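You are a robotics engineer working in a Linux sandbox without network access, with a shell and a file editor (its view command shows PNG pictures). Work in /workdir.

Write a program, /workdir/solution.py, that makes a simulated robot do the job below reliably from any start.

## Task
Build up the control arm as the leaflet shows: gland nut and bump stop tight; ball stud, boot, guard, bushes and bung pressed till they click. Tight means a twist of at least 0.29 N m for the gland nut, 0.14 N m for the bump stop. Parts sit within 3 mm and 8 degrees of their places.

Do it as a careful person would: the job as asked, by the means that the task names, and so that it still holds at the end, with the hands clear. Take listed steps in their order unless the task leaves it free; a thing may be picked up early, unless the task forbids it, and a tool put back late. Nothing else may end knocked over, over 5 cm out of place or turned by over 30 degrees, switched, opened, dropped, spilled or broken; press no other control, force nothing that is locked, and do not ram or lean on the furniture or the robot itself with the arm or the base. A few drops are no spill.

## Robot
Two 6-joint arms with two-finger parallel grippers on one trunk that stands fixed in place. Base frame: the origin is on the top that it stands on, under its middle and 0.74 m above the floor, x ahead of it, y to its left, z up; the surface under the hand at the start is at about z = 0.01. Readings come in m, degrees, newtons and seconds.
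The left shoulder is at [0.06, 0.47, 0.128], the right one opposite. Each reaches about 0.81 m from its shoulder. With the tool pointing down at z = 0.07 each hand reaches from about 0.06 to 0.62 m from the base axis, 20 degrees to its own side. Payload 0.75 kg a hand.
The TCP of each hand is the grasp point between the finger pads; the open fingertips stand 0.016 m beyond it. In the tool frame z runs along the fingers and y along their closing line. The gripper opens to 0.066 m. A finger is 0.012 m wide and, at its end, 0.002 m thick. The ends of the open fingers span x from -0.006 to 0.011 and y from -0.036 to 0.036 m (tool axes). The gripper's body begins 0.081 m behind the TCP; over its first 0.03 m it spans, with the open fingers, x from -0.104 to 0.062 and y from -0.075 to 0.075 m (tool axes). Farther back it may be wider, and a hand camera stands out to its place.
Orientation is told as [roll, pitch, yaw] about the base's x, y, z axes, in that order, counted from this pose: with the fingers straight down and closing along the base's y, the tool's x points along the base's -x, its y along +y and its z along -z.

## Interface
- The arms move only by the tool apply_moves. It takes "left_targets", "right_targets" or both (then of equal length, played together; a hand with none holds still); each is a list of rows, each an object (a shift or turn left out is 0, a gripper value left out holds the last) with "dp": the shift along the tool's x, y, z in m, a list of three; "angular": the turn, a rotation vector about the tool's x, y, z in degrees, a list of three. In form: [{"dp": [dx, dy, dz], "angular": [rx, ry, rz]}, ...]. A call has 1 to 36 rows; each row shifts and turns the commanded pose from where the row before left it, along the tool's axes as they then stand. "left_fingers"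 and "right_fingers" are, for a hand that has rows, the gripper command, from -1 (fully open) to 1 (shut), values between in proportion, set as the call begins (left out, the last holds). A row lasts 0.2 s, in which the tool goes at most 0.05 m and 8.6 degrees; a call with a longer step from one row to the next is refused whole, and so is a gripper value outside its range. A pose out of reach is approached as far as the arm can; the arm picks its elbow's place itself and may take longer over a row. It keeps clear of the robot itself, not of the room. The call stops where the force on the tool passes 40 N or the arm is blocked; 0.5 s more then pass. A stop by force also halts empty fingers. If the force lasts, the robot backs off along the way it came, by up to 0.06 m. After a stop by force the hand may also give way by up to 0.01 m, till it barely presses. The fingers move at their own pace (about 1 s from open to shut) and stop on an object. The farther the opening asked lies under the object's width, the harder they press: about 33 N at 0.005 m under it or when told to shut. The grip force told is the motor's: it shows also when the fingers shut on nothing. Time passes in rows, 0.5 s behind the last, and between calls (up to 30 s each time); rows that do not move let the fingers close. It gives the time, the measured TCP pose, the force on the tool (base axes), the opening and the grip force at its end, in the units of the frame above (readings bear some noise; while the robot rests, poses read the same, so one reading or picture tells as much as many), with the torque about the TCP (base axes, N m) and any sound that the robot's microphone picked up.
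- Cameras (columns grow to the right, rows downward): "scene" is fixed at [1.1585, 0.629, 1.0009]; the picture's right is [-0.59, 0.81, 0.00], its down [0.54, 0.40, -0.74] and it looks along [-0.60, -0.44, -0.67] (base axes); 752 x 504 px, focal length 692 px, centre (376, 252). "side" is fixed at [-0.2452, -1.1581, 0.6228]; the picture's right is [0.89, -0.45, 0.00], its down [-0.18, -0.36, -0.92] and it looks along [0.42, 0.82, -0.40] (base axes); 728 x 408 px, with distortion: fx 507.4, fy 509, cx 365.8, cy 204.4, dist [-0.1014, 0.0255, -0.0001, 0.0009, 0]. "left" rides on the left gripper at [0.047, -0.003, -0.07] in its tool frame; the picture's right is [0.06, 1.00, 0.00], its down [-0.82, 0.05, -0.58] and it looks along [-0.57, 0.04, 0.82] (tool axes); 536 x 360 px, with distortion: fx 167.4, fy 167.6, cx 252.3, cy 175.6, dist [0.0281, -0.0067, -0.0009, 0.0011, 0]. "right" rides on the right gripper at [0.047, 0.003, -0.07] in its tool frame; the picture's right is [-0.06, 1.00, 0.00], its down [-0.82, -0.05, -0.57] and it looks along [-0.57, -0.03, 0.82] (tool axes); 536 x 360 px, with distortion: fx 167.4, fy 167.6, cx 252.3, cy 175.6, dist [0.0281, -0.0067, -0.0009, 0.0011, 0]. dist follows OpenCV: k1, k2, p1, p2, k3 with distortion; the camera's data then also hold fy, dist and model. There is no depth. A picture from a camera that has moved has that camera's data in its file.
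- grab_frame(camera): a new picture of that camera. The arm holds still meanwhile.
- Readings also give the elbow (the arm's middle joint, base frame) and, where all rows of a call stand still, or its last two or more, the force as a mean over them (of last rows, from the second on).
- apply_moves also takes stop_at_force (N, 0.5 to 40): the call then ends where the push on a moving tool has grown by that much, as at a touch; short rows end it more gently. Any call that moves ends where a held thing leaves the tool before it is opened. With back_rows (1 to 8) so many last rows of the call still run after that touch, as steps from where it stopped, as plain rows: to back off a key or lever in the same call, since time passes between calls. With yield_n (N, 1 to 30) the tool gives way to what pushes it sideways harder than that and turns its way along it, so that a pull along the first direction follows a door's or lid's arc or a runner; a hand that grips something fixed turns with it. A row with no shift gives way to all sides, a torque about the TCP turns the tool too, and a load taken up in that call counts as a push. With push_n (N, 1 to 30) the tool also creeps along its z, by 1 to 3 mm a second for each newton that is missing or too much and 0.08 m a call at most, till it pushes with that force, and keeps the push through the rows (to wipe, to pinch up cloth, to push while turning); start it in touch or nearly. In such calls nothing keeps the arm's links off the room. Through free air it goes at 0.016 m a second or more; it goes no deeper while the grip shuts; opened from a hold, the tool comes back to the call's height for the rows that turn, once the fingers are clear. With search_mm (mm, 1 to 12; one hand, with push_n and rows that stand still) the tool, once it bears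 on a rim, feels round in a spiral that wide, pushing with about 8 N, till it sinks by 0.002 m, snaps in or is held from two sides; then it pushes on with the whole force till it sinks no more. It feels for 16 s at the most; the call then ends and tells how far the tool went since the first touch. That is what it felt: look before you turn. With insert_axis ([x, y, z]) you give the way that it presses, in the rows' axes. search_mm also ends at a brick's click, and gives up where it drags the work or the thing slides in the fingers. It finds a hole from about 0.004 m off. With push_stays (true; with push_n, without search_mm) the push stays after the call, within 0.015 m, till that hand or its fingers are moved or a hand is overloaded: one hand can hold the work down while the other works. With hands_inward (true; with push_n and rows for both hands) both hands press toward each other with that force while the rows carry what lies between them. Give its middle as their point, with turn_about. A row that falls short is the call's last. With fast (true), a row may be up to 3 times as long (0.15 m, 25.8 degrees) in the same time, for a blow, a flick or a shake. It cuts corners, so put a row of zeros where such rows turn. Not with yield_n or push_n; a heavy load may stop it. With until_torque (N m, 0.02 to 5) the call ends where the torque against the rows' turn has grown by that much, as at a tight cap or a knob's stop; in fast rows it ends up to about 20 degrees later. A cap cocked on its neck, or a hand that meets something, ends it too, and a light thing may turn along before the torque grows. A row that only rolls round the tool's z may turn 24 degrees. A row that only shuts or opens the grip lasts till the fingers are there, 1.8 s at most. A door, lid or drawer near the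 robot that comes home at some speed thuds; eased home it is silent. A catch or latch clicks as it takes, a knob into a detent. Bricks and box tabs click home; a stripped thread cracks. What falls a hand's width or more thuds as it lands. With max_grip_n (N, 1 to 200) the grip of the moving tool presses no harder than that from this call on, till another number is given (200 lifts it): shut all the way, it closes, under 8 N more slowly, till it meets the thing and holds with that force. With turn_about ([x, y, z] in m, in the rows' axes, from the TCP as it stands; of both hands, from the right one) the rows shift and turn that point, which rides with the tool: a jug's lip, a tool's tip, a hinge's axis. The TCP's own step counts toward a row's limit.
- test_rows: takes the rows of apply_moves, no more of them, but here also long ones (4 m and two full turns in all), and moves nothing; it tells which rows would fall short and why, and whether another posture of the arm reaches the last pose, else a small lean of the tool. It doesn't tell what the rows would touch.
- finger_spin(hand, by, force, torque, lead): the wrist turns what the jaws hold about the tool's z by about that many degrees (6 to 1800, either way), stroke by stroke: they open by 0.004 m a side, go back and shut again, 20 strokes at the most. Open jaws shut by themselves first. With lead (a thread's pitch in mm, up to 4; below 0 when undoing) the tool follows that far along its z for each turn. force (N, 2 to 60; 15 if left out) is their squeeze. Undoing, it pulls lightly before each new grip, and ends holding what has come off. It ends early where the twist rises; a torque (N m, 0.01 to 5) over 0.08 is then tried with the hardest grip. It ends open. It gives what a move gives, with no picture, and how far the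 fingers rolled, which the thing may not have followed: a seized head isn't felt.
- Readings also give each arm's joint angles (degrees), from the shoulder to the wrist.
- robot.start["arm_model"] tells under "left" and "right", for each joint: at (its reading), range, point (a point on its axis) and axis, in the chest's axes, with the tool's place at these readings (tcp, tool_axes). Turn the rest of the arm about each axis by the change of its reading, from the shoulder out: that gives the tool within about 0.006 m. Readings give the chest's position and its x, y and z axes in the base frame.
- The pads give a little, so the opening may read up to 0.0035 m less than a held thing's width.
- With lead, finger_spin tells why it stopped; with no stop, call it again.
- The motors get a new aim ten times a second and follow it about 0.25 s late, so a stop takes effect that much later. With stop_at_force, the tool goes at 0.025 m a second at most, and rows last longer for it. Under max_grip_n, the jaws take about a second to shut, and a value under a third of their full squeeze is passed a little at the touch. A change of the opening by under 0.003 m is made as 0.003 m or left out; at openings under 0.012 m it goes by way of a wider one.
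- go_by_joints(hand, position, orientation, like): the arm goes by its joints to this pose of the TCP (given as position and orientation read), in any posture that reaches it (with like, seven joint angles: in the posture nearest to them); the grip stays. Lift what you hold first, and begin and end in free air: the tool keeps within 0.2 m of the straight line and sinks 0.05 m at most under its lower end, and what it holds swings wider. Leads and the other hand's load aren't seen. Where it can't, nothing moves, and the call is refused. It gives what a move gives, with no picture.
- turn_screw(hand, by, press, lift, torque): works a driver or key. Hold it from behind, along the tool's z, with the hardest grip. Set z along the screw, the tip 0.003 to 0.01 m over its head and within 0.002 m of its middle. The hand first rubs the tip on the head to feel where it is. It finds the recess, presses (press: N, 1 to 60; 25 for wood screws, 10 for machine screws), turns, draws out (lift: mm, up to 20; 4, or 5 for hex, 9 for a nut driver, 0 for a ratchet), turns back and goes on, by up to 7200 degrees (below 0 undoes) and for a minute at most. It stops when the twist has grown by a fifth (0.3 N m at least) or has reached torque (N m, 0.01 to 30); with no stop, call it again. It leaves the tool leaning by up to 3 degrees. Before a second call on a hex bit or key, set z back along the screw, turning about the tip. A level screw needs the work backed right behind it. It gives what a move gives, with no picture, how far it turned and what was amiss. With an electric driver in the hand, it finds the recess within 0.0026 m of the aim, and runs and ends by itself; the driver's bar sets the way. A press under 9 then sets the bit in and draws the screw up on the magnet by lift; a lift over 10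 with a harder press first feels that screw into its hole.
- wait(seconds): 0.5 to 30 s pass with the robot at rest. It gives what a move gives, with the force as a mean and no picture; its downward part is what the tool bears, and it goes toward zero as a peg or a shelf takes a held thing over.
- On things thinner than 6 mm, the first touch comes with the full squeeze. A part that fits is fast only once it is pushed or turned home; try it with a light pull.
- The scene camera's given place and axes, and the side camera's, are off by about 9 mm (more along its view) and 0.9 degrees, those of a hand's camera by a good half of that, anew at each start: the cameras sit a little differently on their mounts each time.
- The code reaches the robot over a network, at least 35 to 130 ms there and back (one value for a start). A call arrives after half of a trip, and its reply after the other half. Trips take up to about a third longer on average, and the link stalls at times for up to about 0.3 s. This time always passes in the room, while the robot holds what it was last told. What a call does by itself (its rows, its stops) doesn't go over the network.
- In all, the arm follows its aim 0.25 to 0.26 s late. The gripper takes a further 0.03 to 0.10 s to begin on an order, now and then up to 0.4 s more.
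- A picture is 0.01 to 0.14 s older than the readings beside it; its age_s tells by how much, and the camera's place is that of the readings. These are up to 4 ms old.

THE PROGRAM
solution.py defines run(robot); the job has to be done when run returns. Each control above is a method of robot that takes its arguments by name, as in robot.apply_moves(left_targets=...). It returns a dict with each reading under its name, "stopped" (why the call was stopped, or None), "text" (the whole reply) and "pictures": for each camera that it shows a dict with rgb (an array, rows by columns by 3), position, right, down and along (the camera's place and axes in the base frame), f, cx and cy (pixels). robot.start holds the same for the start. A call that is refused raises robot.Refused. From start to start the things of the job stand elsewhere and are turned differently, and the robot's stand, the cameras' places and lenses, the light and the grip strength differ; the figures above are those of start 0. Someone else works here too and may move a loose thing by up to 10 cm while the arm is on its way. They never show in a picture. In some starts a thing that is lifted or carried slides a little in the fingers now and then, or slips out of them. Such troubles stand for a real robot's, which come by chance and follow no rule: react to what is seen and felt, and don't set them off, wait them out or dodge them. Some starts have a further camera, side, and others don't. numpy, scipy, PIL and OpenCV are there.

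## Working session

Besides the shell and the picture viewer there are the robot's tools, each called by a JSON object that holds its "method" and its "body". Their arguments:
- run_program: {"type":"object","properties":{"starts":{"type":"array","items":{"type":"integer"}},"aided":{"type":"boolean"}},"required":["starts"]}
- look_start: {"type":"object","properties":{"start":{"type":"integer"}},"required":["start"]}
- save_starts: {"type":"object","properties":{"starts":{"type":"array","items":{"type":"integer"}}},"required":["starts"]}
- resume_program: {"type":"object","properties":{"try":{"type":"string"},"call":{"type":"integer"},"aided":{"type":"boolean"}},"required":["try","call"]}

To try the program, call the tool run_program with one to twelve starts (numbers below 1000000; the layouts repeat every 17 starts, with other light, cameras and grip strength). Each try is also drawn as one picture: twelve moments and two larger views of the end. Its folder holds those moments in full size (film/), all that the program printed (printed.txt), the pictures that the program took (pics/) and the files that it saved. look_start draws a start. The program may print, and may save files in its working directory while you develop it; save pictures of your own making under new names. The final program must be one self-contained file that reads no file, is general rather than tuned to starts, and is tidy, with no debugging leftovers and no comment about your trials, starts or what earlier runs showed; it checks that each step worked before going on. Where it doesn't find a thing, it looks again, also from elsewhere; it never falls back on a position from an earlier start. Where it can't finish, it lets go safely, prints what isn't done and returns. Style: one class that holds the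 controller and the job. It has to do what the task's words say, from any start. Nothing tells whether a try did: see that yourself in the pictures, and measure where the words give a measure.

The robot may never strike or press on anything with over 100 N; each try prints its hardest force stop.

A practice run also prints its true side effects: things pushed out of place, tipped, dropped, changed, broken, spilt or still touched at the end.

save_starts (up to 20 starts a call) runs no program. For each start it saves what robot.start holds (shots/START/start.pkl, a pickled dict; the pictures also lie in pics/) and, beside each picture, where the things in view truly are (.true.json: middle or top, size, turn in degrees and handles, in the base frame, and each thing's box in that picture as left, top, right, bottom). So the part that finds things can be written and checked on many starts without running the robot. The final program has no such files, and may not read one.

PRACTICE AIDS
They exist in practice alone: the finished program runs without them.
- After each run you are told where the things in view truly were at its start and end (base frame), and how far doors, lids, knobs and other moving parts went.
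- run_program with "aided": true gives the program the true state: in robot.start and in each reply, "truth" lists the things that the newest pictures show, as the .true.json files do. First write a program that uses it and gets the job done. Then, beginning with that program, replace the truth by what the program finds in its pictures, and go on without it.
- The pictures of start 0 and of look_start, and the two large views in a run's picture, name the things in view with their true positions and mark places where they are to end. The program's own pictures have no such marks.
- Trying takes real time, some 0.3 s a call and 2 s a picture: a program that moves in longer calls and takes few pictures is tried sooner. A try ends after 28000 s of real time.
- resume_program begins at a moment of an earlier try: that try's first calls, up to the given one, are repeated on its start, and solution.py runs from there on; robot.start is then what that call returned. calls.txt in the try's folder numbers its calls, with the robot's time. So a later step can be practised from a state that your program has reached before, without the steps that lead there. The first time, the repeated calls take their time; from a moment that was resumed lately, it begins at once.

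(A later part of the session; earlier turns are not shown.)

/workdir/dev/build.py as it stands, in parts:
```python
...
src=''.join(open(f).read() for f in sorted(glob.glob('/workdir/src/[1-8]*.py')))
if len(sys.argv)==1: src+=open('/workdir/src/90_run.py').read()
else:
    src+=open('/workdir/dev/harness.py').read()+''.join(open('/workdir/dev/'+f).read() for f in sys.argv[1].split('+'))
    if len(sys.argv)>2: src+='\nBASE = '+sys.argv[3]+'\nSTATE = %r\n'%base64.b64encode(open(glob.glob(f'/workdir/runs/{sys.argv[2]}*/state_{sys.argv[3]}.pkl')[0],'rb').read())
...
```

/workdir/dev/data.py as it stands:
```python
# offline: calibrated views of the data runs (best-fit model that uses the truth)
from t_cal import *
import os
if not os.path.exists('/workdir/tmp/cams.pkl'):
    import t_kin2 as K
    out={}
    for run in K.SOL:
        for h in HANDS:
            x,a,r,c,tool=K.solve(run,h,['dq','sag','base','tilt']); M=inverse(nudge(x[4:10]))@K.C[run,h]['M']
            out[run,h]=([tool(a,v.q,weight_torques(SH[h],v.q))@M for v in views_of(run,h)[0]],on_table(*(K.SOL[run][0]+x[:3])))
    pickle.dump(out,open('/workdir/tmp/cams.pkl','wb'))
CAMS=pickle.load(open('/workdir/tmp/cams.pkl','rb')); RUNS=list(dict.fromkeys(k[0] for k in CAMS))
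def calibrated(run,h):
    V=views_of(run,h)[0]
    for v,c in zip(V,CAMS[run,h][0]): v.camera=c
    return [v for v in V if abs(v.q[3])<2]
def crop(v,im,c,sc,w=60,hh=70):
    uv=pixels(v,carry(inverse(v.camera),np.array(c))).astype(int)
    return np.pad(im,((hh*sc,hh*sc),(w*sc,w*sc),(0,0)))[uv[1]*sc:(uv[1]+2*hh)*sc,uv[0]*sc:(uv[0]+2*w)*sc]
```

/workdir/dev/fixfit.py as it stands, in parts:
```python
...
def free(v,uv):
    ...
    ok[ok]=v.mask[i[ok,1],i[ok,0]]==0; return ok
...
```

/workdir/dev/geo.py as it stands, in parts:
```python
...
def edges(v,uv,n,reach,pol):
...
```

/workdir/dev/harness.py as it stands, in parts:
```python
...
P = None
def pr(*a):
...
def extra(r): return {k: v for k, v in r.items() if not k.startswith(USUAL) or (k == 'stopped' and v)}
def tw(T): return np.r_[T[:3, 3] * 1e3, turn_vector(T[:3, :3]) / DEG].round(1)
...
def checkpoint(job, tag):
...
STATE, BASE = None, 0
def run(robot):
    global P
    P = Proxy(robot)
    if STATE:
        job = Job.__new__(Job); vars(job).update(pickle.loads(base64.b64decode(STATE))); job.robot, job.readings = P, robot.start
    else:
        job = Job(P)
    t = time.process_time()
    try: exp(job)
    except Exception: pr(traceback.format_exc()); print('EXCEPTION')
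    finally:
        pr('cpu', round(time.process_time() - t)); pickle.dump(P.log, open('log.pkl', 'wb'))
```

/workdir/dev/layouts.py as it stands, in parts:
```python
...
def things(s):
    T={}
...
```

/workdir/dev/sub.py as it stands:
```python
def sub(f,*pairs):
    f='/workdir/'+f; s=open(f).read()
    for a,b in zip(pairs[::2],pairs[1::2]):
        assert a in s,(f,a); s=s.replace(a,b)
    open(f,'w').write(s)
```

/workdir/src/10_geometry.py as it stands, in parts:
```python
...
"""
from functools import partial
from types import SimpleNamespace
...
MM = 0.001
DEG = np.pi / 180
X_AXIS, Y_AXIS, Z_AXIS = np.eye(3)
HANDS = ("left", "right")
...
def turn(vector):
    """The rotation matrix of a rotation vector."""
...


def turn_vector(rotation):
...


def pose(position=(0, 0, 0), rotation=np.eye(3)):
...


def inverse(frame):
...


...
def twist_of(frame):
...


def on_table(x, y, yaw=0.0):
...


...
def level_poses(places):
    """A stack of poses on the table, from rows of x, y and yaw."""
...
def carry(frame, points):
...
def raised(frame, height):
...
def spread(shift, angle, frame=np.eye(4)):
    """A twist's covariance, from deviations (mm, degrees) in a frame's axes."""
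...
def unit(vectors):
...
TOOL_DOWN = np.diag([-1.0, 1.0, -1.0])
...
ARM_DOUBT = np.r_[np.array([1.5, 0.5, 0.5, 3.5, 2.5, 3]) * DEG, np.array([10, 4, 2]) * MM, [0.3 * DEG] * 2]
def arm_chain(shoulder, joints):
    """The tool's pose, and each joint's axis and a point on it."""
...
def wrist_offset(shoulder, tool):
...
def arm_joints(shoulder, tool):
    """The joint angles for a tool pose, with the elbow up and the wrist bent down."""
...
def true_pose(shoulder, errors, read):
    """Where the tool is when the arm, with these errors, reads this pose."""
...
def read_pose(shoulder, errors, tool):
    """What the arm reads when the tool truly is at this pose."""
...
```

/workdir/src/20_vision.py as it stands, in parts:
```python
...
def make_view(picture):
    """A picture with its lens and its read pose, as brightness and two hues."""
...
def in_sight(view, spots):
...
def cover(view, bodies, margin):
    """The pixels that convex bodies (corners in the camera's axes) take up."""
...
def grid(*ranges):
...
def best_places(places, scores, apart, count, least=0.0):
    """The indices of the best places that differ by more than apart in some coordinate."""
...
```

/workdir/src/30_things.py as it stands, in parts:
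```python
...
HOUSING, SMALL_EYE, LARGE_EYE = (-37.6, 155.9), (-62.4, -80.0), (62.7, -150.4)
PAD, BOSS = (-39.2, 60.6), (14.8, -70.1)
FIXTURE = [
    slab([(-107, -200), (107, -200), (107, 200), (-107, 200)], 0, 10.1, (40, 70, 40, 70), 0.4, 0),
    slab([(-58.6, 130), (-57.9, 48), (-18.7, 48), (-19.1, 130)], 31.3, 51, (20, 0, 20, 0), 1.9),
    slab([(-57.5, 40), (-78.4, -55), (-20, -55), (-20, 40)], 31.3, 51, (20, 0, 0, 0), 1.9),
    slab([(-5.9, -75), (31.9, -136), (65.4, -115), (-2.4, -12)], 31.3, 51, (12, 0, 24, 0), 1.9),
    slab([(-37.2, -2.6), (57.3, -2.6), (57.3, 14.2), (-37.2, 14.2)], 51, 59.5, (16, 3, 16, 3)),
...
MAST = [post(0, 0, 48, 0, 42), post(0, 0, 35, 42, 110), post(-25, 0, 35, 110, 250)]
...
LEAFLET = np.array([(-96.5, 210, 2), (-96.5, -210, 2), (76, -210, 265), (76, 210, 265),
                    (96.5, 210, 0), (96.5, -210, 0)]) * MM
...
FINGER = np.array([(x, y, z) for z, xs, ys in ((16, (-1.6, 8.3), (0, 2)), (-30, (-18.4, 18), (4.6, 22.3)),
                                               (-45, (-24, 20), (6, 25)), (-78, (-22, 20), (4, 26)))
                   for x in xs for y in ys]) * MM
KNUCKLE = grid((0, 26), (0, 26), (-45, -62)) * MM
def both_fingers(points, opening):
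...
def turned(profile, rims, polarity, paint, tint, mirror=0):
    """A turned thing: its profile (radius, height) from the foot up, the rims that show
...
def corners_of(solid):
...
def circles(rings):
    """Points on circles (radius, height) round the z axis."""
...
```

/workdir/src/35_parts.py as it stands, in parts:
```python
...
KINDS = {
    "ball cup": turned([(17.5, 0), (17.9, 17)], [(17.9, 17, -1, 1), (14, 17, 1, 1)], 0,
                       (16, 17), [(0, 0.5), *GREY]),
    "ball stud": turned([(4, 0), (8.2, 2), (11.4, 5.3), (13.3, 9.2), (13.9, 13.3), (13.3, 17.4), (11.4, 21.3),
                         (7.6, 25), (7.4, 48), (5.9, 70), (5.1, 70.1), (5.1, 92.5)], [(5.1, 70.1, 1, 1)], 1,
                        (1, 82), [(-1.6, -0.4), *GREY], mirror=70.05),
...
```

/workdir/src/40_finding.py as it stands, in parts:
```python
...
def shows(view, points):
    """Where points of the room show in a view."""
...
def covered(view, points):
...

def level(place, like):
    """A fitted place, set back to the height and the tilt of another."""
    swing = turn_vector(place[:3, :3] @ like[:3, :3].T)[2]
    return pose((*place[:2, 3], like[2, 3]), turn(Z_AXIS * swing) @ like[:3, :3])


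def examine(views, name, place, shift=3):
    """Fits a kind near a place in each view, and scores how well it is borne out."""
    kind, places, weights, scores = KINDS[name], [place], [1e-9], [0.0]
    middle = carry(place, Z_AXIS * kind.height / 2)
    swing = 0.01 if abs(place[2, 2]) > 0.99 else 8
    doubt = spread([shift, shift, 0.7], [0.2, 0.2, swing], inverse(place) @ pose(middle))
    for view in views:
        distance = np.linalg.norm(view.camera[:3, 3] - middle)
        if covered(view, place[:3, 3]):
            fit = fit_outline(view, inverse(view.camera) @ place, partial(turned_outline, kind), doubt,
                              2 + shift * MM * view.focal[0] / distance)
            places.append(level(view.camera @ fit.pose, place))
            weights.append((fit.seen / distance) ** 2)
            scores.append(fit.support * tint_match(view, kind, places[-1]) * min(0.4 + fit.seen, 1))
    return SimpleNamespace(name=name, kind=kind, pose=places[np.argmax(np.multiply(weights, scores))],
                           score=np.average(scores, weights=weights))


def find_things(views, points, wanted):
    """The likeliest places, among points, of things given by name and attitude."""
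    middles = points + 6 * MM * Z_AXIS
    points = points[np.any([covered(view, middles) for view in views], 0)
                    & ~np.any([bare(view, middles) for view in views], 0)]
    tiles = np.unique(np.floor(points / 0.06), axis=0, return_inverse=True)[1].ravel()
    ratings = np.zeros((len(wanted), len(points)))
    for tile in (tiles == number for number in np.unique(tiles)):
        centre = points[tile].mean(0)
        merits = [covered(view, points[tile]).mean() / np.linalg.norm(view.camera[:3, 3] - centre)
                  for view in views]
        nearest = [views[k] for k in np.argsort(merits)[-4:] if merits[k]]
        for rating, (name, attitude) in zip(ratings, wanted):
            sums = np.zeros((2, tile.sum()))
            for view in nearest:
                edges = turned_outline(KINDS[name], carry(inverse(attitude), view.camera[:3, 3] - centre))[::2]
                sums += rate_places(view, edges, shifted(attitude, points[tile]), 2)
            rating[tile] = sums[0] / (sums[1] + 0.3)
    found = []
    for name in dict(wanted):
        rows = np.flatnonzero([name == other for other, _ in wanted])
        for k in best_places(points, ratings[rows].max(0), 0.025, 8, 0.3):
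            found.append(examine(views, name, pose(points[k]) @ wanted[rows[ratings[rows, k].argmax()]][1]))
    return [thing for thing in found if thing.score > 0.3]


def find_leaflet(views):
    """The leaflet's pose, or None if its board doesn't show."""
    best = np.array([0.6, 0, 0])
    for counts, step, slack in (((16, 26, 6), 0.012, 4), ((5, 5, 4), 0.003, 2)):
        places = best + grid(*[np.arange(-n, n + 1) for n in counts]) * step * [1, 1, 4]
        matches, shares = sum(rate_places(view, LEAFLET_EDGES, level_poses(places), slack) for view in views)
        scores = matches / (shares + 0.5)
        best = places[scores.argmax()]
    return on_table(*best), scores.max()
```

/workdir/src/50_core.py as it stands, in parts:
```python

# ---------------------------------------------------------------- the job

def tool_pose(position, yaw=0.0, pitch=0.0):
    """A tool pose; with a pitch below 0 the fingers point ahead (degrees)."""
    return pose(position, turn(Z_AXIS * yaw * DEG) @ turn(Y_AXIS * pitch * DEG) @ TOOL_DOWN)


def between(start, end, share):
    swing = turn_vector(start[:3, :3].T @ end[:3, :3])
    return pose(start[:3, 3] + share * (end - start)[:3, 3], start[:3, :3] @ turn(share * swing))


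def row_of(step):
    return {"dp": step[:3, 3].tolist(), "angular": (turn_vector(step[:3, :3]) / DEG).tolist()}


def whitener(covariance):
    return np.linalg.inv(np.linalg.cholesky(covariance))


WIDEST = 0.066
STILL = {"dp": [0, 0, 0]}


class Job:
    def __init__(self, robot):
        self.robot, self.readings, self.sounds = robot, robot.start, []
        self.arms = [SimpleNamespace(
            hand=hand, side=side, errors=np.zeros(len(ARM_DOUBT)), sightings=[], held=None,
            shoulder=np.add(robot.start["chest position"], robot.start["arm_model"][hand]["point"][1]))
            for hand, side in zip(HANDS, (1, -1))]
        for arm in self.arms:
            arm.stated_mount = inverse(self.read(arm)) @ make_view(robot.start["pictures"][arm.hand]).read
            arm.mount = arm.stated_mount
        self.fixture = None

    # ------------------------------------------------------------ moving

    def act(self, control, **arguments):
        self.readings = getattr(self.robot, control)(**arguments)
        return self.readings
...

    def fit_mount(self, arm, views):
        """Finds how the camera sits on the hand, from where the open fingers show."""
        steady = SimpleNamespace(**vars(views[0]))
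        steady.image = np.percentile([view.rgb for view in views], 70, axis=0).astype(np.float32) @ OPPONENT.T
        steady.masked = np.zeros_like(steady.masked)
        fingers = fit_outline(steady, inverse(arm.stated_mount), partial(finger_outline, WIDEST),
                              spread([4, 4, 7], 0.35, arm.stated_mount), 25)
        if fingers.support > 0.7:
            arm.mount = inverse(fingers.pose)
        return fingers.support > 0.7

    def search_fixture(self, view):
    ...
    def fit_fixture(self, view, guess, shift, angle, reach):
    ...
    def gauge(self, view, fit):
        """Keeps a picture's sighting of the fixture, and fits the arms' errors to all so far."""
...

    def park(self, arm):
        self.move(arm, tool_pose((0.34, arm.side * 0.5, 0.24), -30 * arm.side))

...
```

```bash
cd /workdir; df -h . | tail -1; du -sh runs; cat >> src/35_parts.py <<'E'
def step_of(name, seat, grip, width, lean, heights, probe, push=0, torque=0, lead=0, hold=None, squeeze=200):
    """A step of the leaflet, in mm, degrees, N and N m.

    The fingertips hold the part at the height grip over its foot (at hold when it is only
    put down elsewhere), where it has that width; the tool may lean off its axis by lean.
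    The heights tell where its foot clears all at the seat, where it meets the rim if it
    is off centre, where it rests under a light push, and where it is home. The probe is
    an opening of the fingers and the height at which their tips then feel the fitted part.
    """
    top, rim, rest, home = np.array(heights) * MM
    return SimpleNamespace(
        name=name, kind=KINDS[name], seat=np.array([*seat, 0]) * MM, grip=grip * MM, hold=(hold or grip) * MM,
        width=width * MM, lean=lean, top=top, rim=rim, rest=rest, home=home, probe=np.array(probe) * MM,
        push=push, torque=torque, lead=lead, squeeze=squeeze)


STEPS = [
    step_of("ball cup", HOUSING, 11, 35, 10, (63.5, 63.5, 55, 37.5), (0, 43), hold=5),
    step_of("ball stud", HOUSING, 72, 10.5, 30, (63.5, 54, 42.5, 42), (0, 135.5), push=26),
    step_of("bearing ring", HOUSING, 5, 35, 0, (136, 63.5, 59.5, 54.5), (25, 63.5), hold=3),
    step_of("gland nut", HOUSING, 3, 52, 0, (136, 63.5, 61.6, 56.7), (38, 69.3), torque=0.4, lead=1.5),
    step_of("joint boot", HOUSING, 3, 33, 10, (136, 76, 70.6, 69.5), (28, 88), push=20, squeeze=12),
    step_of("stud guard", HOUSING, 10, 44, 20, (136, 100, 75, 71), (14, 137.4), push=20),
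    step_of("large arm bush", LARGE_EYE, 39, 55.5, 10, (58.8, 58.8, 23.5, 22.7), (30, 67.2), push=28),
    step_of("small arm bush", SMALL_EYE, 39, 47, 10, (58.8, 58.8, 23.5, 22.7), (28, 67.2), push=28),
    step_of("bush sleeve", LARGE_EYE, 30, 17, 20, (67.2, 67.2, 40, 22), (12, 70)),
    step_of("bush sleeve", SMALL_EYE, 30, 17, 20, (67.2, 67.2, 40, 22), (12, 70)),
    step_of("bump stop", PAD, 4, 33, 0, (62, 62, 60, 54.3), (0, 94.3), torque=0.2, lead=1.25),
    step_of("drain bung", BOSS, 12.5, 21.5, 20, (62, 62, 56, 53), (4, 73), push=20),
]


E
python3 - <<'E'
import sys; sys.path.insert(0,'/workdir/dev')
from sub import sub
sub('src/40_finding.py','''def examine(views, name, place, shift=3):
    """Fits a kind near a place in each view, and scores how well it is borne out."""
''','''def examine(views, name, place, shift=3):
    """Fits a kind within some mm of a place in each view, and scores how well it is borne out."""
''',"places.append(level(view.camera @ fit.pose, place))","places.append(view.camera @ fit.pose)",
'''    return SimpleNamespace(name=name, kind=kind, pose=places[np.argmax(np.multiply(weights, scores))],
                           score=np.average(scores, weights=weights))
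''','''    seen = places[np.argmax(np.multiply(weights, scores))]
    return thing_at(name, level(seen, place), np.average(scores, weights=weights), seen[2, 3] - place[2, 3])
''','def level(','''def thing_at(name, place, score, lift=0.0):
    """A thing and the post that it takes up; lift is how much higher it looked."""
    kind = KINDS[name]
    middle, points = carry(place, Z_AXIS * kind.height / 2), carry(place, circles(kind.profile))
    radius = np.linalg.norm((points - middle)[:, :2], axis=1).max()
    return SimpleNamespace(name=name, kind=kind, pose=place, score=score, lift=lift, middle=middle,
                           post=post(*middle[:2] / MM, radius / MM, 0, points[:, 2].max() / MM))


def apart(one, other):
    return np.linalg.norm((one - other)[..., :2], axis=-1)


def likeliest(things, names):
    """The best things that don't overlap, as many of each as there are names."""
    kept, names = [], list(names)
    for thing in sorted(things, key=lambda thing: -thing.score):
        if not any(apart(thing.middle, other.middle) < 0.8 * (thing.kind.radius + other.kind.radius) for other in kept):
            kept.append(thing)
    return [thing for k, thing in enumerate(kept)
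            if sum(other.name == thing.name for other in kept[:k]) < names.count(thing.name)]


def level(''',"if thing.score > 0.3]","if thing.score > 0.45]","    return on_table(*best), scores.max()","    return on_table(*best)","The leaflet's pose, or None if its board doesn't show.","The pose at which the leaflet's board lies best on the views' edges.")
E
cat > src/45_planning.py <<'E'
# ---------------------------------------------------------------- planning

WIDEST = 0.066
REACH = 0.585
FINGERTIP = np.array([2, 0, 16]) * MM
LEANS = (0, -10, 10, -20, 20, -30, 30, -40)
YAWS = level_poses(grid([0], [0], np.arange(0, 360, 15) * DEG))
HAND_BODY = np.r_[grid(np.linspace(-104, 62, 10), np.linspace(-35, 35, 5), [-81]),
                  grid(np.linspace(-40, 40, 5), (-75, -55, 55, 75), [-81]),
                  grid((35, 52, 70), (-22, 0, 22), [-62]),
                  grid((-104, 75), (-35, 0, 35), (-110, -140)),
                  grid((-40, 0, 40), (-75, 75), (-110, -140))] * MM


def tool_pose(position, yaw=0.0, pitch=0.0):
    """A tool pose; with a pitch below 0 the fingers point ahead (degrees)."""
    return pose(position, turn(Z_AXIS * yaw * DEG) @ turn(Y_AXIS * pitch * DEG) @ TOOL_DOWN)


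def grasp_of(height, lean):
    """The tool's pose in a part's axes, with the fingertips' lowest corner at a height."""
    return tool_pose(Z_AXIS * (height + 5 * MM * abs(np.sin(lean * DEG))), 0, lean) @ pose(-FINGERTIP)


def between(start, end, count):
    """The poses at even steps along a straight line, without its start."""
    swing = turn_vector(start[:3, :3].T @ end[:3, :3])
    return [pose(start[:3, 3] + share * (end - start)[:3, 3], start[:3, :3] @ turn(share * swing))
            for share in np.arange(1, count + 1) / count]


def swing_between(arm, start, end):
    """The poses on the way that turns each joint evenly."""
    joints = np.array([arm_joints(arm.shoulder, tool) for tool in (start, end)])
    count = 2 + int(max(np.linalg.norm((end - start)[:3, 3]) / 0.033, np.ptp(joints, axis=0).max() / (7 * DEG)))
    return [arm_chain(arm.shoulder, angles)[0] for angles in np.linspace(*joints, count)[1:]]


def within(arm, tool, reach=REACH):
    """A tool pose, drawn towards the shoulder as far as the arm's reach asks."""
    wrist = wrist_offset(arm.shoulder + arm.errors[6:9], tool)
    share = np.sqrt(max(reach ** 2 - wrist[2] ** 2, 0.04)) / np.hypot(*wrist[:2])
    return pose(wrist * [1, 1, 0] * min(share - 1, 0)) @ tool


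def strain(arm, tool):
    """How awkward a pose is for an arm; infinite beyond its joints' ranges."""
    shoulder = arm.shoulder + arm.errors[6:9]
    wrist, joints = wrist_offset(shoulder, tool), np.abs(arm_joints(shoulder, tool)) / DEG
    reach = np.linalg.norm(wrist)
    if reach > REACH or np.hypot(*wrist[:2]) < 0.12 or joints[4] < 18 or (joints > (150, 68, 170, 80, 122, 160)).any():
        return np.inf
    return (max(reach - 0.53, 0) / 0.035) ** 2 + (joints[3] / 25) ** 2 + (joints[5] / 90) ** 2


def hand_points(opening):
    """Points on the hand's surface, in the tool's axes."""
    finger = np.r_[np.linspace(FINGER[:4], FINGER[4:8], 6).reshape(-1, 3), FINGER[8:], KNUCKLE]
    return np.vstack(both_fingers(finger, opening) + [HAND_BODY])


def gap_to(solid, points):
    """How far points lie outside a post or a slab, and all beneath it."""
    if hasattr(solid, "radius"):
        aside = apart(points, solid.centre) - solid.radius
    else:
        aside = (points @ solid.outward.T - (solid.corners * solid.outward).sum(1)).max(-1)
    return np.maximum(aside, points[..., 2] - solid.top)


def gap_to_leaflet(points):
    front = unit(np.cross(LEAFLET[1] - LEAFLET[0], LEAFLET[2] - LEAFLET[1]))
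    return np.maximum((points - LEAFLET[0]) @ front, (np.abs(points) - LEAFLET.max(0)).max(-1))


def crowding(gaps):
    """The cost of coming this near to something."""
    return (np.maximum(0.025 - gaps, 0) / 0.012) ** 2 + 30 * np.maximum(4 - gaps / MM, 0)


E
python3 - <<'E'
s=open('/workdir/src/50_core.py').read()
see=s[s.index('    def fit_mount'):s.index('    def park')]
head='''# ---------------------------------------------------------------- the job

STILL = {"dp": [0, 0, 0]}
# Where the left hand looks from (x, y, z, yaw, pitch); the right hand mirrors it.
GAUGE_STATIONS = [(0.36, 0.22, 0.16, -100, -25), (0.4, 0.12, 0.15, -45, 0), (0.3, 0.05, 0.2, 0, 0),
                  (0.22, 0, 0.14, 20, -15), (0.22, 0.1, 0.15, -20, -25)]
TABLE_STATIONS = [(0.16, 0.18, 0.24, 0, 20), (0.16, 0.18, 0.24, 45, 20), (0.28, 0.34, 0.24, 90, 0),
                  (0.46, 0.26, 0.24, 90, 20), (0.46, 0.42, 0.24, 45, 0), (0.52, 0.5, 0.24, 45, 0),
                  (0.58, 0.5, 0.24, 0, -20), (0.28, 0.58, 0.24, -90, 0)]
PARKED = (0.32, 0.5, 0.22, -10, 0)
TABLE = grid(np.arange(0, 0.76, 0.004), np.arange(-0.68, 0.68, 0.004), [0])


def station_pose(arm, station):
    x, y, z, yaw, pitch = station
    return tool_pose((x, arm.side * y, z), arm.side * yaw, pitch)


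def row_of(step):
    return {"dp": step[:3, 3].tolist(), "angular": (turn_vector(step[:3, :3]) / DEG).tolist()}


def whitener(covariance):
    return np.linalg.inv(np.linalg.cholesky(covariance))


class Job:
    """The controller and the job. A mishap that calls for a new attempt raises RuntimeError."""

    def __init__(self, robot):
        self.robot, self.readings, self.clicked = robot, robot.start, False
        self.arms = [SimpleNamespace(
            hand=hand, side=side, errors=np.zeros(len(ARM_DOUBT)), sightings=[], held=None, parked=False,
            shoulder=np.add(robot.start["chest position"], robot.start["arm_model"][hand]["point"][1]))
            for hand, side in zip(HANDS, (1, -1))]
        for arm in self.arms:
            arm.stated_mount = inverse(self.read(arm)) @ make_view(robot.start["pictures"][arm.hand]).read
            arm.mount = arm.stated_mount
        self.trunk = MAST + [post(*arm.shoulder[:2] / MM, radius, 0, top) for arm in self.arms
                             for radius, top in ((100, 20), (60, 150))]
        self.fixture = self.leaflet = None
        self.things, self.todo, self.fitted = [], list(STEPS), []

    @property
    def step(self):
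        return self.todo[0]

    # ------------------------------------------------------------ moving

    def act(self, control, **arguments):
        self.readings = getattr(self.robot, control)(**arguments)
        self.clicked |= "snap" in str(self.readings.get("heard"))
        return self.readings

    def read(self, arm):
        angles = Rotation.from_euler("xyz", self.readings[arm.hand + "_orientation"], degrees=True)
        return pose(self.readings[arm.hand + "_position"], angles.as_matrix() @ TOOL_DOWN)

    def tool(self, arm):
        return true_pose(arm.shoulder, arm.errors, self.read(arm))

    def opening(self, arm):
        return self.readings[arm.hand + "_gripper_width"]

    def play(self, arm, rows, opening=None, **options):
        """Runs rows, and checks that they ran to their end and that nothing was lost."""
        if opening is not None:
            options[arm.hand + "_fingers"] = float(np.clip(1 - 2 * opening / WIDEST, -1, 1))
        arm.parked = False
        for first in range(0, len(rows), 36):
            reply = self.act("apply_moves", **{arm.hand + "_targets": rows[first:first + 36]}, **options)
            if arm.held is not None and self.opening(arm) < 0.5 * self.step.width:
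                arm.held = None
                raise RuntimeError("it slipped out of the fingers")
            if reply["stopped"] and "push_n" not in options or "out of reach" in reply["text"]:
                raise RuntimeError(f"the {arm.hand} arm stopped: {reply['stopped'] or 'out of reach'}")

    def move(self, arm, *stations, pace=0.04, **options):
        """Takes the tool through true poses, in straight lines, by at most pace in a row."""
        way = [self.read(arm)]
        for station in stations:
            end = read_pose(arm.shoulder, arm.errors, within(arm, station))
            twist = twist_of(inverse(way[-1]) @ end)
            way += between(way[-1], end, 1 + int(max(np.linalg.norm(twist[:3]) / pace,
                                                     np.linalg.norm(twist[3:]) / (8.3 * DEG))))
        self.play(arm, [row_of(inverse(a) @ b) for a, b in zip(way, way[1:])], **options)

    def lift(self, arm, distance, **options):
        tool = self.tool(arm)
        self.move(arm, *between(tool, raised(tool, distance), 1 + int(distance / 0.018)), **options)

    def sink(self, arm, goal, heights):
        """Comes down on a pose by way of heights over it (mm). Each step takes up what the
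        joints' friction has left over from the one before. Tells whether the way was free."""
        lag = 0.012
        for station in (raised(goal, height * MM) for height in heights):
            if self.tool(arm)[2, 3] > station[2, 3] + 0.7 * MM:
                self.move(arm, station, pace=0.006)
                if self.tool(arm)[2, 3] > station[2, 3] + lag:
                    return False
                lag = 0.004
        return True

    def press(self, arm, force, rows=8, **options):
        """Pushes straight down, however the tool leans."""
        self.play(arm, [STILL] * rows, push_n=force, insert_axis=(-self.tool(arm)[2, :3]).tolist(), **options)

    def relax(self, arm):
        """Takes back a push that the soft joints keep up."""
        for _ in range(3):
            force = self.readings[arm.hand + "_ft_force"][2]
            if force > 6:
                self.lift(arm, (force - 2) * 0.6 * MM)

    def gaps(self, points, ignored=None):
        """How far points are from all that is known to stand on the table."""
        solids = self.trunk + [thing.post for thing in self.things + self.fitted if thing is not ignored]
        gaps = [gap_to(solid, points) for solid in solids]
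        if self.fixture is not None:
            local = carry(inverse(self.fixture), points)
            gaps += [gap_to(solid, local) for solid in FIXTURE]
        if self.leaflet is not None:
            gaps.append(gap_to_leaflet(carry(inverse(self.leaflet), points)))
        return np.min(gaps, 0)

    def crowding(self, tools, points, ignored=None):
        return crowding(self.gaps(np.array([carry(tool, points) for tool in tools]), ignored).min(1))

    def travel(self, arm, goal, **options):
        """Goes up, round and down to a pose, on the lowest way that keeps clear."""
        start, points = self.tool(arm), hand_points(self.opening(arm))
        if arm.held is not None:
            points = np.r_[points, carry(arm.held, circles(self.step.kind.profile))]
        floor = 0.025 + max([0.05] + [step.kind.height for step in self.todo[arm.held is not None:]])
        ways = []
        for height, reach in ((0, REACH), (0.12, REACH), (0.165, REACH), (0.165, 0.45), (0.29, 0.5)):
            up, over = (within(arm, raised(end, max(max(height, floor) - carry(end, points)[:, 2].min(), 0)), reach)
                        for end in (start, goal))
            swing = swing_between(arm, up, over)
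            cost = self.crowding(between(start, up, 3) + swing + between(over, within(arm, goal), 3), points).sum()
            ways.append((cost + 0.2 * len(ways), [up, *swing, goal]))
        self.move(arm, *min(ways, key=lambda way: way[0])[1], **options)

    def park(self, arm):
        if not arm.parked:
            self.travel(arm, station_pose(arm, PARKED))
            arm.parked = True

    def make_room(self, arm):
        self.park(self.arms[arm is self.arms[0]])

    # ------------------------------------------------------------ seeing

    def look(self, arm):
        view = make_view(self.robot.grab_frame(camera=arm.hand)["pictures"][arm.hand])
        view.arm, view.opening, view.held = arm, self.opening(arm), arm.held
        view.tool_read = view.read @ inverse(arm.stated_mount)
        return self.locate(view)

    def locate(self, view):
        """Works out where a hand's picture was truly taken, and what hides the table in it."""
        arm = view.arm
        view.camera = true_pose(arm.shoulder, arm.errors, view.tool_read) @ arm.mount
        view.masked = cover(view, [carry(inverse(arm.mount), body) for shape in (FINGER, KNUCKLE)
                                   for body in both_fingers(shape, view.opening)], 4)
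        view.masked[:3] = view.masked[-3:] = view.masked[:, :3] = view.masked[:, -3:] = True
        if self.leaflet is not None:
            bodies = [corners_of(solid) for solid in self.trunk + [thing.post for thing in self.fitted]]
            bodies += [carry(self.fixture, corners_of(solid)) for solid in FIXTURE] + [carry(self.leaflet, LEAFLET)]
            view.hidden = cover(view, [carry(inverse(view.camera), body) for body in bodies], 2)
        view.slopes, view.tints = {}, None
        return view

'''
tail='''    def tour(self, arm, stations):
        """Takes a picture at each station, and parks the arm."""
        self.make_room(arm)
        views = []
        for station in stations:
            self.travel(arm, station_pose(arm, station), opening=WIDEST)
            views.append(self.look(arm))
        self.park(arm)
        return views

    def survey(self):
        """Measures the arms' errors, and finds the fixture, the leaflet and the parts."""
        views = []
        for arm in self.arms[::-1]:
            for shift in SEARCH_SHIFTS:
                own = self.tour(arm, np.add(GAUGE_STATIONS + TABLE_STATIONS, shift))
                if self.fit_mount(arm, own) and self.gauge(own[2], self.search_fixture(self.locate(own[2]))):
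                    break
            else:
                raise RuntimeError("the control arm wasn't found")
            for view in (own[k] for k in (3, 4, 1, 0)):
                self.gauge(view, self.fit_fixture(self.locate(view), self.fixture, 5, 1.5, 12))
            views += own
        self.leaflet = find_leaflet([self.locate(view) for view in views if abs(view.camera[1, 3]) < 0.33])
        self.scan([self.locate(view) for view in views], TABLE)

    def scan(self, views, points):
        """Brings the list of loose things up to date, as far as the views show these points."""
        names = [step.name for step in self.todo] + ["nest"]
        found = find_things(views, points, [(name, np.eye(4)) for name in dict.fromkeys(names)])
        unseen = [thing for thing in self.things if apart(points, thing.middle).min() > 0.004 or not any(
            covered(view, thing.pose[:3, 3]) and in_sight(view, shows(view, corners_of(thing.post))).mean() > 0.7
            for view in views)]
        self.things = likeliest(unseen + found, names)

    def seek(self, near=None):
        """The part for this step; if none is known, looks round where it was, then everywhere."""
        searches = [partial(self.search_table, shift) for shift in SEARCH_SHIFTS[::-1]]
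        if near is not None:
            searches.insert(0, partial(self.search_round, near))
        while True:
            known = [thing for thing in self.things if thing.name == self.step.name]
            if known:
                return known[0] if near is None else min(known, key=lambda thing: apart(thing.middle, near))
            if not searches:
                raise LookupError(f"the {self.step.name} wasn't found")
            searches.pop(0)()

    def search_round(self, centre):
        arm = min(self.arms, key=lambda arm: apart(arm.shoulder, centre))
        self.make_room(arm)
        bearing, views = np.arctan2(*(centre - arm.shoulder)[1::-1]) / DEG, []
        for yaw in (-70, 0, 70):
            self.travel(arm, tool_pose((*centre[:2], 0.24), bearing + yaw), opening=WIDEST)
            views.append(self.look(arm))
        self.scan(views, TABLE[apart(TABLE, centre) < 0.25])

    def search_table(self, shift):
        stations = np.add(GAUGE_STATIONS[1:3] + TABLE_STATIONS, shift)
        self.scan([view for arm in self.arms for view in self.tour(arm, stations)], TABLE)

    def look_past(self, arm):
        """Measures how the held part sits in the fingers, and gives the view with the part masked."""
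        view, kind = self.look(arm), self.step.kind
        guess, grip = inverse(arm.mount) @ arm.held, inverse(arm.held) @ pose(FINGERTIP)
        still, slid = (fit_outline(view, guess, partial(turned_outline, kind), doubt, reach) for doubt, reach in (
            (spread(1, [0.5, 0.7, 0.1], grip), 5), (spread([4, 1, 4], [0.5, 6, 0.1], grip), 14)))
        arm.held = arm.mount @ (slid if slid.support > still.support + 0.15 else still).pose
        view.masked |= cover(view, [carry(inverse(arm.mount) @ arm.held, circles(kind.profile[k:k + 2]))
                                    for k in range(len(kind.profile) - 1)], 4)
        return view

    # ------------------------------------------------------------ picking and placing

    def best_turn(self, arm, place, grasp, rise, points, ignored=None):
        """The cost of the best turn about a part's axis for a grasp, and the grasp so turned.
        The arm has to reach it also when it is higher by rise."""
        tools = place @ YAWS @ grasp
        costs = np.array([max(strain(arm, tool), strain(arm, raised(tool, rise))) for tool in tools])
        reached = np.isfinite(costs)
        if reached.any():
            costs[reached] += self.crowding(tools[reached], points, ignored)
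        return costs.min(), YAWS[costs.argmin()] @ grasp

    def seat_turn(self, arm, grasp):
        step = self.step
        return self.best_turn(arm, raised(self.fixture @ pose(step.seat), step.rest), grasp,
                              step.top - step.rest + 0.008, HAND_BODY)

    def plan(self, thing):
        """Chooses the arm and the grasp: one with which the part can be fitted, if there
        is one, and else one with which it can be put down at a better place."""
        step, plans = self.step, []
        for arm, lean, fitting in product(self.arms, LEANS, (True, False)):
            if not fitting or abs(lean) <= step.lean:
                height = step.grip if fitting else step.hold
                depth = step.kind.height - height
                cost, grasp = self.best_turn(arm, thing.pose, grasp_of(height, lean), 0.015, hand_points(WIDEST), thing)
                cost += (lean / 9) ** 2 + self.seat_turn(arm, grasp)[0] if fitting else (lean / 20) ** 2 + 20
                plans.append(SimpleNamespace(cost=cost, arm=arm, grasp=grasp, depth=depth, fitting=fitting))
        best = min(plans, key=lambda plan: plan.cost)
        if best.cost > 250:
            self.things = [other for other in self.things if other is not thing]
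            raise RuntimeError("no hand gets at it")
        return best

    def approach(self):
        """Brings an open hand over the part, following it if it was moved meanwhile."""
        thing = self.seek()
        for _ in range(5):
            plan, expected = self.plan(thing), thing.middle
            self.make_room(plan.arm)
            self.travel(plan.arm, raised(thing.pose @ plan.grasp, plan.depth + 0.05), opening=WIDEST)
            self.scan([self.look(plan.arm)], TABLE[apart(TABLE, expected) < 0.11])
            thing = self.seek(expected)
            if (apart(thing.middle, expected) < 0.015
                    and self.crowding([thing.pose @ plan.grasp], hand_points(WIDEST), thing)[0] < plan.cost + 30):
                return thing, plan
        raise RuntimeError("it doesn't stay where it was seen")

    def pick(self, thing, plan):
        arm, step = plan.arm, self.step
        self.move(arm, raised(thing.pose @ plan.grasp, plan.depth + 0.012), pace=0.015)
        seen = examine([self.look(arm)], step.name, thing.pose)
        place = raised(seen.pose, seen.lift)
        if seen.score < 0.4 or not self.sink(arm, place @ plan.grasp, (plan.depth / MM + 3, 12, 5, 1, 0)):
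            raise RuntimeError("the fingers didn't get round it")
        self.things = [other for other in self.things if other is not thing]
        self.lift(arm, MM, opening=0, max_grip_n=step.squeeze)
        self.play(arm, [STILL], 0)
        if abs(self.opening(arm) - step.width) > 0.006:
            raise RuntimeError("the fingers didn't shut on it")
        arm.held = inverse(self.tool(arm)) @ place
        arm.held[1, 3] = 0
        self.lift(arm, 0.04)
        self.look_past(arm)

    def let_go(self, arm, clearance):
        """Opens the fingers and raises their tips to a height."""
        self.relax(arm)
        arm.held = None
        self.play(arm, [STILL], self.opening(arm) + 0.022, max_grip_n=200)
        self.lift(arm, max(clearance - carry(self.tool(arm), FINGERTIP)[2], 0) + 0.008)

    def free_place(self, arm):
        """A free place to stand the held part on, from which a hand can take it to its seat."""
        step, upright = self.step, grasp_of(self.step.grip, 0)
        taker = min(self.arms, key=lambda other: min(
            self.seat_turn(other, grasp_of(step.grip, lean))[0] + (lean / 9) ** 2 + 5 * (other is not arm)
            for lean in LEANS if abs(lean) <= step.lean))
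        spots = grid(np.arange(0.08, 0.5, 0.01), np.arange(-0.55, 0.55, 0.01), [0])
        room = self.gaps(spots) - step.kind.radius
        merits = np.minimum(room, 0.05) / 0.01 - 3 * apart(spots, self.tool(arm)[:3, 3])
        for other in (arm, taker):
            merits -= (np.maximum(np.abs(apart(spots, other.shoulder) - 0.38) - 0.12, 0) / 0.03) ** 2
        options = []
        for k in best_places(spots, (merits + 10) * (room > 0.008), 0.025, 10):
            cost, grasp = self.best_turn(arm, pose(spots[k]), inverse(arm.held), 0.03, hand_points(WIDEST))
            cost += self.best_turn(taker, pose(spots[k]), upright, 0.015, hand_points(WIDEST))[0]
            options.append((cost - merits[k], pose(spots[k]), grasp))
        cost, place, grasp = min(options, key=lambda option: option[0], default=(np.inf, None, None))
        if cost > 250:
            raise LookupError(f"there is no room to put the {step.name} down")
        return place, grasp

    def put_down(self, arm):
        step = self.step
        for _ in range(3):
            place, grasp = self.free_place(arm)
            self.travel(arm, raised(place @ grasp, 0.07))
            self.scan([self.look_past(arm)], TABLE[apart(TABLE, place[:3, 3]) < 0.09])
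            if self.gaps(place[:3, 3]) > step.kind.radius + 0.005:
                break
        self.sink(arm, self.aim(arm, place), (30, 14, 7, 2.5))
        self.press(arm, 3, rows=5)
        self.things.append(thing_at(step.name, place, 0.5))
        self.let_go(arm, step.kind.height + 0.015)

    def aim(self, arm, place):
        """The tool pose that has the held part's axis at a place, with the least turn."""
        part = self.tool(arm) @ arm.held
        return pose(place[:3, 3], turn(np.cross(part[:3, 2], place[:3, 2])) @ part[:3, :3]) @ inverse(arm.held)

    # ------------------------------------------------------------ fitting

    def hover(self, arm):
        """Brings the part over its seat, and gives the seat's pose as the hand sees it from there."""
        step, seat = self.step, self.fixture @ pose(self.step.seat)
        cost, grasp = self.seat_turn(arm, inverse(arm.held))
        if cost > 250:
            raise RuntimeError("the hand can't bring it to its seat")
        self.travel(arm, raised(seat @ grasp, step.top + 0.04))
        self.sink(arm, raised(seat @ grasp, step.top), (25, 14))
        view = self.look_past(arm)
        fit = self.fit_fixture(view, self.fixture, 1.5, 0.4, 5)
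        return view.camera @ fit.pose @ pose(step.seat) if fit.support > 0.5 and fit.count > 40 else seat

    def engage(self, arm, seat):
        """Lowers the part till it rests in its seat, feeling round where it catches."""
        step = self.step
        heights = np.r_[step.top / MM + np.array([7, 2.5, -6]), step.rim / MM + np.array([15, 7, 2.5, -6]),
                        np.arange(step.rest / MM + 2.5, step.top / MM, 20)]
        heights = sorted(heights[heights > step.rest / MM + 2], reverse=True)

        def excess():
            return (inverse(seat) @ self.tool(arm) @ arm.held)[2, 3] - step.rest

        for _ in range(3):
            self.sink(arm, self.aim(arm, seat), heights)
            self.press(arm, 5)
            caught = excess()
            if caught > 0.002:
                self.press(arm, 7, search_mm=3)
                seat[:2, 3] = (self.tool(arm) @ arm.held)[:2, 3]
            if excess() < 0.004:
                return
            if excess() > caught - 0.002:
                break
        raise RuntimeError("it caught on the way into its seat")

    def press_home(self, arm):
        for force in (self.step.push, 30):
            if not self.clicked:
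                self.press(arm, force, rows=12, max_grip_n=200)

    def screw(self, arm):
        """Turns the part down its thread; tells whether it came tight."""
        arm.held = None
        for _ in range(2):
            reply = self.act("finger_spin", hand=arm.hand, by=1500, force=20,
                             torque=self.step.torque, lead=self.step.lead)
            if reply["stopped"]:
                return "torque asked" in reply["stopped"]
        return False

    def probe(self, arm, seat):
        """Presses on the part with the fingertips; tells whether it is as low as it should be."""
        opening, height = self.step.probe
        tool = self.tool(arm)
        goal = raised(pose(seat[:3, 3]), height) @ tool_pose(
            (0, 0, 0), np.arctan2(-tool[0, 1], tool[1, 1]) / DEG) @ pose(-FINGERTIP)
        self.move(arm, raised(goal, 0.018), opening=opening, pace=0.01)
        self.play(arm, [STILL], opening)
        self.sink(arm, goal, (10, 4))
        self.press(arm, 7)
        miss = (self.tool(arm) - goal)[2, 3]
        if self.step.push:
            self.press_home(arm)
        self.relax(arm)
        self.lift(arm, 0.03)
        return abs(miss) < 0.003

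    def install(self, arm):
        step, self.clicked = self.step, False
        seat = self.hover(arm)
        self.engage(arm, seat.copy())
        if step.push:
            self.press_home(arm)
        tight = not step.torque or self.screw(arm)
        self.let_go(arm, max(step.rim, step.probe[1]) + 0.012)
        home = step.push and self.clicked or self.probe(arm, seat)
        self.let_go(arm, max(step.top, step.home + step.kind.height) + 0.015)
        if not (home and tight and (self.clicked or not step.push)):
            raise LookupError(f"the {step.name} didn't go home")
        self.fitted.append(thing_at(step.name, raised(self.fixture @ pose(step.seat), step.home), 1))

    def recover(self):
        """Frees the hands after a mishap; a part that is still held is stood on the table."""
        for arm in self.arms:
            if arm.held is not None:
                self.lift(arm, max(self.step.top + 0.03 - (self.tool(arm) @ arm.held)[2, 3], 0.01))
                self.put_down(arm)
            elif not arm.parked:
                self.let_go(arm, 0.16)

    def do_step(self):
        for _ in range(8):
            try:
                if self.troubled:
                    self.recover()
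                self.troubled = False
                thing, plan = self.approach()
                self.pick(thing, plan)
                if plan.fitting:
                    return self.install(plan.arm)
                self.put_down(plan.arm)
            except RuntimeError as mishap:
                print(f"{self.step.name}: {mishap}; trying again")
                self.troubled = True
        raise LookupError(f"the {self.step.name} couldn't be fitted")

    def build(self):
        self.troubled = False
        try:
            if self.fixture is None:
                self.survey()
            while self.todo:
                self.do_step()
                self.todo.pop(0)
            print("The control arm is built up.")
        except (LookupError, RuntimeError, self.robot.Refused) as failure:
            print(f"Stopped, since {failure}. Not done: {', '.join(step.name for step in self.todo)}.")
            self.recover()
        for arm in self.arms:
            self.park(arm)
'''
head=head.replace("PARKED =","SEARCH_SHIFTS = [(0, 0, 0, 0, 0), (-0.02, 0.03, 0.01, -35, 0), (0, 0.04, 0.02, 25, 0)]\nPARKED =")
open('/workdir/src/50_core.py','w').write(head+see+tail)
open('/workdir/src/90_run.py','w').write('\n\ndef run(robot):\n    Job(robot).build()\n')
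E
sed -i 's/^from functools import partial/from functools import partial\nfrom itertools import product/' src/10_geometry.py
cat > dev/w.py <<'E'
# logging wrappers round the job's methods
import sys as _sys
def callers():
    f = _sys._getframe(); names = []
    while f:
        if 'self' in f.f_locals and isinstance(f.f_locals['self'], Job): names.append(f.f_code.co_name)
        f = f.f_back
    return '/'.join(n for n in names[::-1] if n not in ('build', 'do_step', 'play', 'move', 'act'))
def wrap(name, after=None, before=None):
    old = getattr(Job, name)
    def new(j, *a, **k):
        if before: before(j, *a, **k)
        r = old(j, *a, **k)
        if after: after(j, r, *a, **k)
        return r
    setattr(Job, name, new)
SEAT = [None]
def log_act(j, r, control, **k):
    arm = j.arms[0] if 'left_targets' in k or k.get('hand') == 'left' else j.arms[1]
    c = callers(); T = j.tool(arm) @ (arm.held if arm.held is not None else pose(FINGERTIP))
    if 'install' in c and SEAT[0] is not None and 'hover' not in c: T = inverse(SEAT[0]) @ T
    pr('  .', arm.hand[0], c, 'part' if arm.held is not None else 'tip', lean(T), 'w%.1f' % (j.opening(arm) * 1e3), 'F', r[arm.hand + '_ft_force'], {a: b for a, b in k.items() if a in ('push_n', 'search_mm')} or '', extra(r) or '')
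wrap('act', log_act)
def tru(name):
    return [(t['centre'], t['tilt']) for t in P.truth or [] if t['name'] == name]
def desc(t): return f"{t.name.split()[0][0]}{t.name.split()[-1]}({t.middle[0]:.3f},{t.middle[1]:.3f}{'' if t.pose[2, 2] > .99 else ',tilt%.0f' % (np.arccos(np.clip(t.pose[2, 2], -1, 1)) / DEG)}{'' if t.pose[2, 3] < .001 else ',z%.0f' % (t.pose[2, 3] * 1e3)}){t.score:.2f}"
OLD = []
def b_scan(j, *a, **k): OLD[:] = j.things
wrap('scan', lambda j, r, *a, **k: pr('scan +', *[desc(t) for t in j.things if not any(t is o for o in OLD)], '-', *[desc(t) for t in OLD if not any(t is o for o in j.things)]), b_scan)
wrap('survey', lambda j, r: pr('survey', tw(j.fixture), 'leaflet', tw(j.leaflet), *[(len(a.sightings), (a.errors[:6] / DEG).round(1)) for a in j.arms]))
wrap('plan', lambda j, r, t: pr('plan', desc(t), r.arm.hand, 'fit' if r.fitting else 'move', 'cost %.1f' % r.cost, 'lean %.0f' % (np.arccos(-r.grasp[2, 2]) / DEG), 'q', (arm_joints(r.arm.shoulder, t.pose @ r.grasp) / DEG).round()))
def a_hover(j, r, arm): SEAT[0] = r.copy(); pr('local', lean(inverse(raised(j.fixture @ pose(j.step.seat), .06)) @ r @ pose((0, 0, .06))), FITS[-1])
wrap('hover', a_hover)
FITS = []; POSES = []
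_fo = fit_outline
def fit_outline(*a):
    r = _fo(*a); FITS.append('%.2f/%.0f' % (r.support, r.count)); POSES.append(r.pose); del FITS[:-5], POSES[:-5]; return r
HELD = [None]
def b_past(j, arm, *a): HELD[0] = arm.held
def a_past(j, r, arm, *a):
    g = inverse(HELD[0]) @ pose(FINGERTIP)
    pr('inhand', *[(f, tw(pose(-FINGERTIP) @ arm.mount @ p @ g).tolist()) for f, p in zip(FITS[-2:], POSES[-2:])], 'grip', (carry(inverse(arm.held), FINGERTIP)[2] * 1e3).round(1),
       'at', carry(j.tool(arm) @ arm.held, Z_AXIS * j.step.kind.height / 2).round(3).tolist(), tru(j.step.name))
wrap('look_past', a_past, b_past)
def a_look(j, v, arm): P.log[-1].update(camera=v.camera, mount=arm.mount, held=arm.held, opening=v.opening, tag=callers(), step=len(STEPS) - len(j.todo), fixture=j.fixture, leaflet=j.leaflet)
wrap('look', a_look)
_ex = examine
def examine(*a, **k):
    r = _ex(*a, **k)
    if _sys._getframe(1).f_code.co_name == 'pick': pr('close', desc(r), 'lift %.1f' % (r.lift * 1e3), tru(r.name))
    return r
def b_step(j): SEAT[0] = None; checkpoint(j, 'STEP ' + j.step.name)
wrap('do_step', None, b_step)
_print = print
def print(*a, **k):
    _print(*a, **k)
    if 'file' not in k and P: pr('PRINT', *a)
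def exp(j): j.build()
E
cd dev; python3 build.py w.py; cat > t_plan.py <<'E'
from lib import *
from util import start
from layouts import things
import data
FX={r[1]%17:data.CAMS[r,'left'][1] for r in data.RUNS}
for s in sorted(FX):
    j=Job(SimpleNamespace(start=start(s))); j.fixture=FX[s]; T=things(s)
    for t in T:
        if t['name']=='leaflet': j.leaflet=on_table(*t['centre'][:2],(t['yaw']+90)*DEG)
        elif t['name'] in KINDS: j.things.append(thing_at(t['name'],on_table(*t['centre'][:2]),1))
    j.things.append(thing_at('nest',j.fixture@pose((.0425,.2755,0)),1)); o=''; t0=time.time()
    while j.todo:
        c=[t for t in j.things if t.name==j.step.name]
        if c:
            t=c[0]
            for k in range(3):
                p=j.plan(t); o+=f" {t.name.split()[-1][:4]}:{p.arm.hand[0]}{np.arccos(-p.grasp[2,2])/DEG:.0f}/{p.cost:.0f}"; j.things=[x for x in j.things if x is not t]
                if p.fitting: break
                p.arm.held=inverse(p.grasp); pl,g=j.free_place(p.arm); p.arm.held=None; t=thing_at(t.name,pl,1); j.things.append(t); o+=f'>({pl[0,3]:.2f},{pl[1,3]:.2f})'
        st=j.todo.pop(0); j.fitted.append(thing_at(st.name,raised(j.fixture@pose(st.seat),st.home),1))
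    print(s,j.fixture[:2,3].round(2),o,round(time.time()-t0))
E
python3 t_plan.py
```

```text
/dev/vda        252G  2.9G   79G   4% /
623M	runs
0 [ 0.37 -0.11]  cup:l0/0 stud:l20/6 ring:l0/1 nut:l10/21>(0.25,0.17) nut:l0/1 boot:l0/1 guar:l0/1 bush:r0/0 bush:r0/0 slee:r0/0 slee:r0/0 stop:r0/0 bung:r0/0 3
1 [ 0.37 -0.01]  cup:l0/0 stud:l0/0 ring:l0/0 nut:l0/1 boot:l10/1 guar:l0/0 bush:r0/0 bush:r0/0 slee:r0/0 slee:r0/0 stop:r0/20>(0.19,-0.01) stop:lnan/0 bung:r10/2 3
2 [0.32 0.04]  cup:l0/0 stud:l0/0 ring:l0/1 nut:l0/0 boot:l0/1 guar:l0/0 bush:r0/0 bush:r20/22>(0.28,-0.23) bush:r0/0 slee:r10/1 slee:r0/0 stop:r0/20>(0.14,-0.02) stop:l0/0 bung:r0/0 4
4 [ 0.37 -0.01]  cup:l10/4 stud:l0/1 ring:l0/0 nut:l0/0 boot:l0/0 guar:l0/1 bush:r20/22>(0.18,-0.13) bush:r0/0 bush:r0/0 slee:r0/0 slee:r0/0 stop:r0/20>(0.19,-0.01) stop:lnan/0 bung:r0/0 4
5 [0.32 0.04]  cup:l0/2 stud:l0/0 ring:l0/0 nut:l0/0 boot:l0/0 guar:l0/0 bush:r0/0 bush:r0/0 slee:r0/0 slee:r0/0 stop:r0/20>(0.14,-0.02) stop:l0/0 bung:r0/0 3
6 [ 0.27 -0.11]  cup:l0/0 stud:r10/3 ring:lnan/0 nut:l0/0 boot:l10/5 guar:l0/0 bush:r0/0 bush:r0/0 slee:r0/1 slee:r0/0 stop:r0/0 bung:r0/0 3
8 [ 0.37 -0.11]  cup:lnan/1 stud:l0/0 ring:l0/1 nut:l0/1 boot:l10/2 guar:l0/1 bush:r0/0 bush:r10/1 slee:r0/0 slee:r0/0 stop:r0/0 bung:r0/0 3
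9 [0.37 0.1 ]  cup:l10/2 stud:l0/0 ring:l0/1 nut:l0/0 boot:l0/3 guar:l0/0 bush:r10/2 bush:r10/1 slee:r10/2 slee:l40/26>(0.20,0.11) slee:lnan/1 stop:r0/20>(0.19,-0.01) stop:lnan/0 bung:r10/5 4
10 [ 0.27 -0.06]  cup:l0/0 stud:lnan/0 ring:l0/0 nut:l0/3 boot:l0/1 guar:l0/0 bush:r0/0 bush:r0/0 slee:r0/0 slee:r0/0 stop:r0/0 bung:r0/0 3
11 [ 0.27 -0.11]  cup:l0/0 stud:l10/1 ring:l0/0 nut:l0/4 boot:l0/1 guar:l0/0 bush:r0/2 bush:r0/1 slee:r0/0 slee:r0/0 stop:r0/0 bung:r0/0 3
12 [ 0.37 -0.11]  cup:l10/2 stud:l10/1 ring:l0/1 nut:l0/1 boot:l20/23>(0.40,0.47) boot:l0/1 guar:l10/1 bush:r0/0 bush:r10/1 slee:r0/0 slee:r0/0 stop:r0/0 bung:r0/0 4
14 [ 0.32 -0.06]  cup:l0/1 stud:l0/0 ring:l0/2 nut:l0/0 boot:l0/0 guar:l0/0 bush:r0/0 bush:r0/1 slee:r0/0 slee:r0/0 stop:r0/1 bung:r0/0 3
16 [ 0.37 -0.11]  cup:l10/2 stud:l0/1 ring:lnan/1 nut:l0/1 boot:l0/1 guar:l0/1 bush:r10/2 bush:r0/0 slee:r0/0 slee:r0/0 stop:r0/0 bung:r0/1 3/workdir/dev/t_plan.py:17: RuntimeWarning: invalid value encountered in arccos
  p=j.plan(t); o+=f" {t.name.split()[-1][:4]}:{p.arm.hand[0]}{np.arccos(-p.grasp[2,2])/DEG:.0f}/{p.cost:.0f}"; j.things=[x for x in j.things if x is not t]
```

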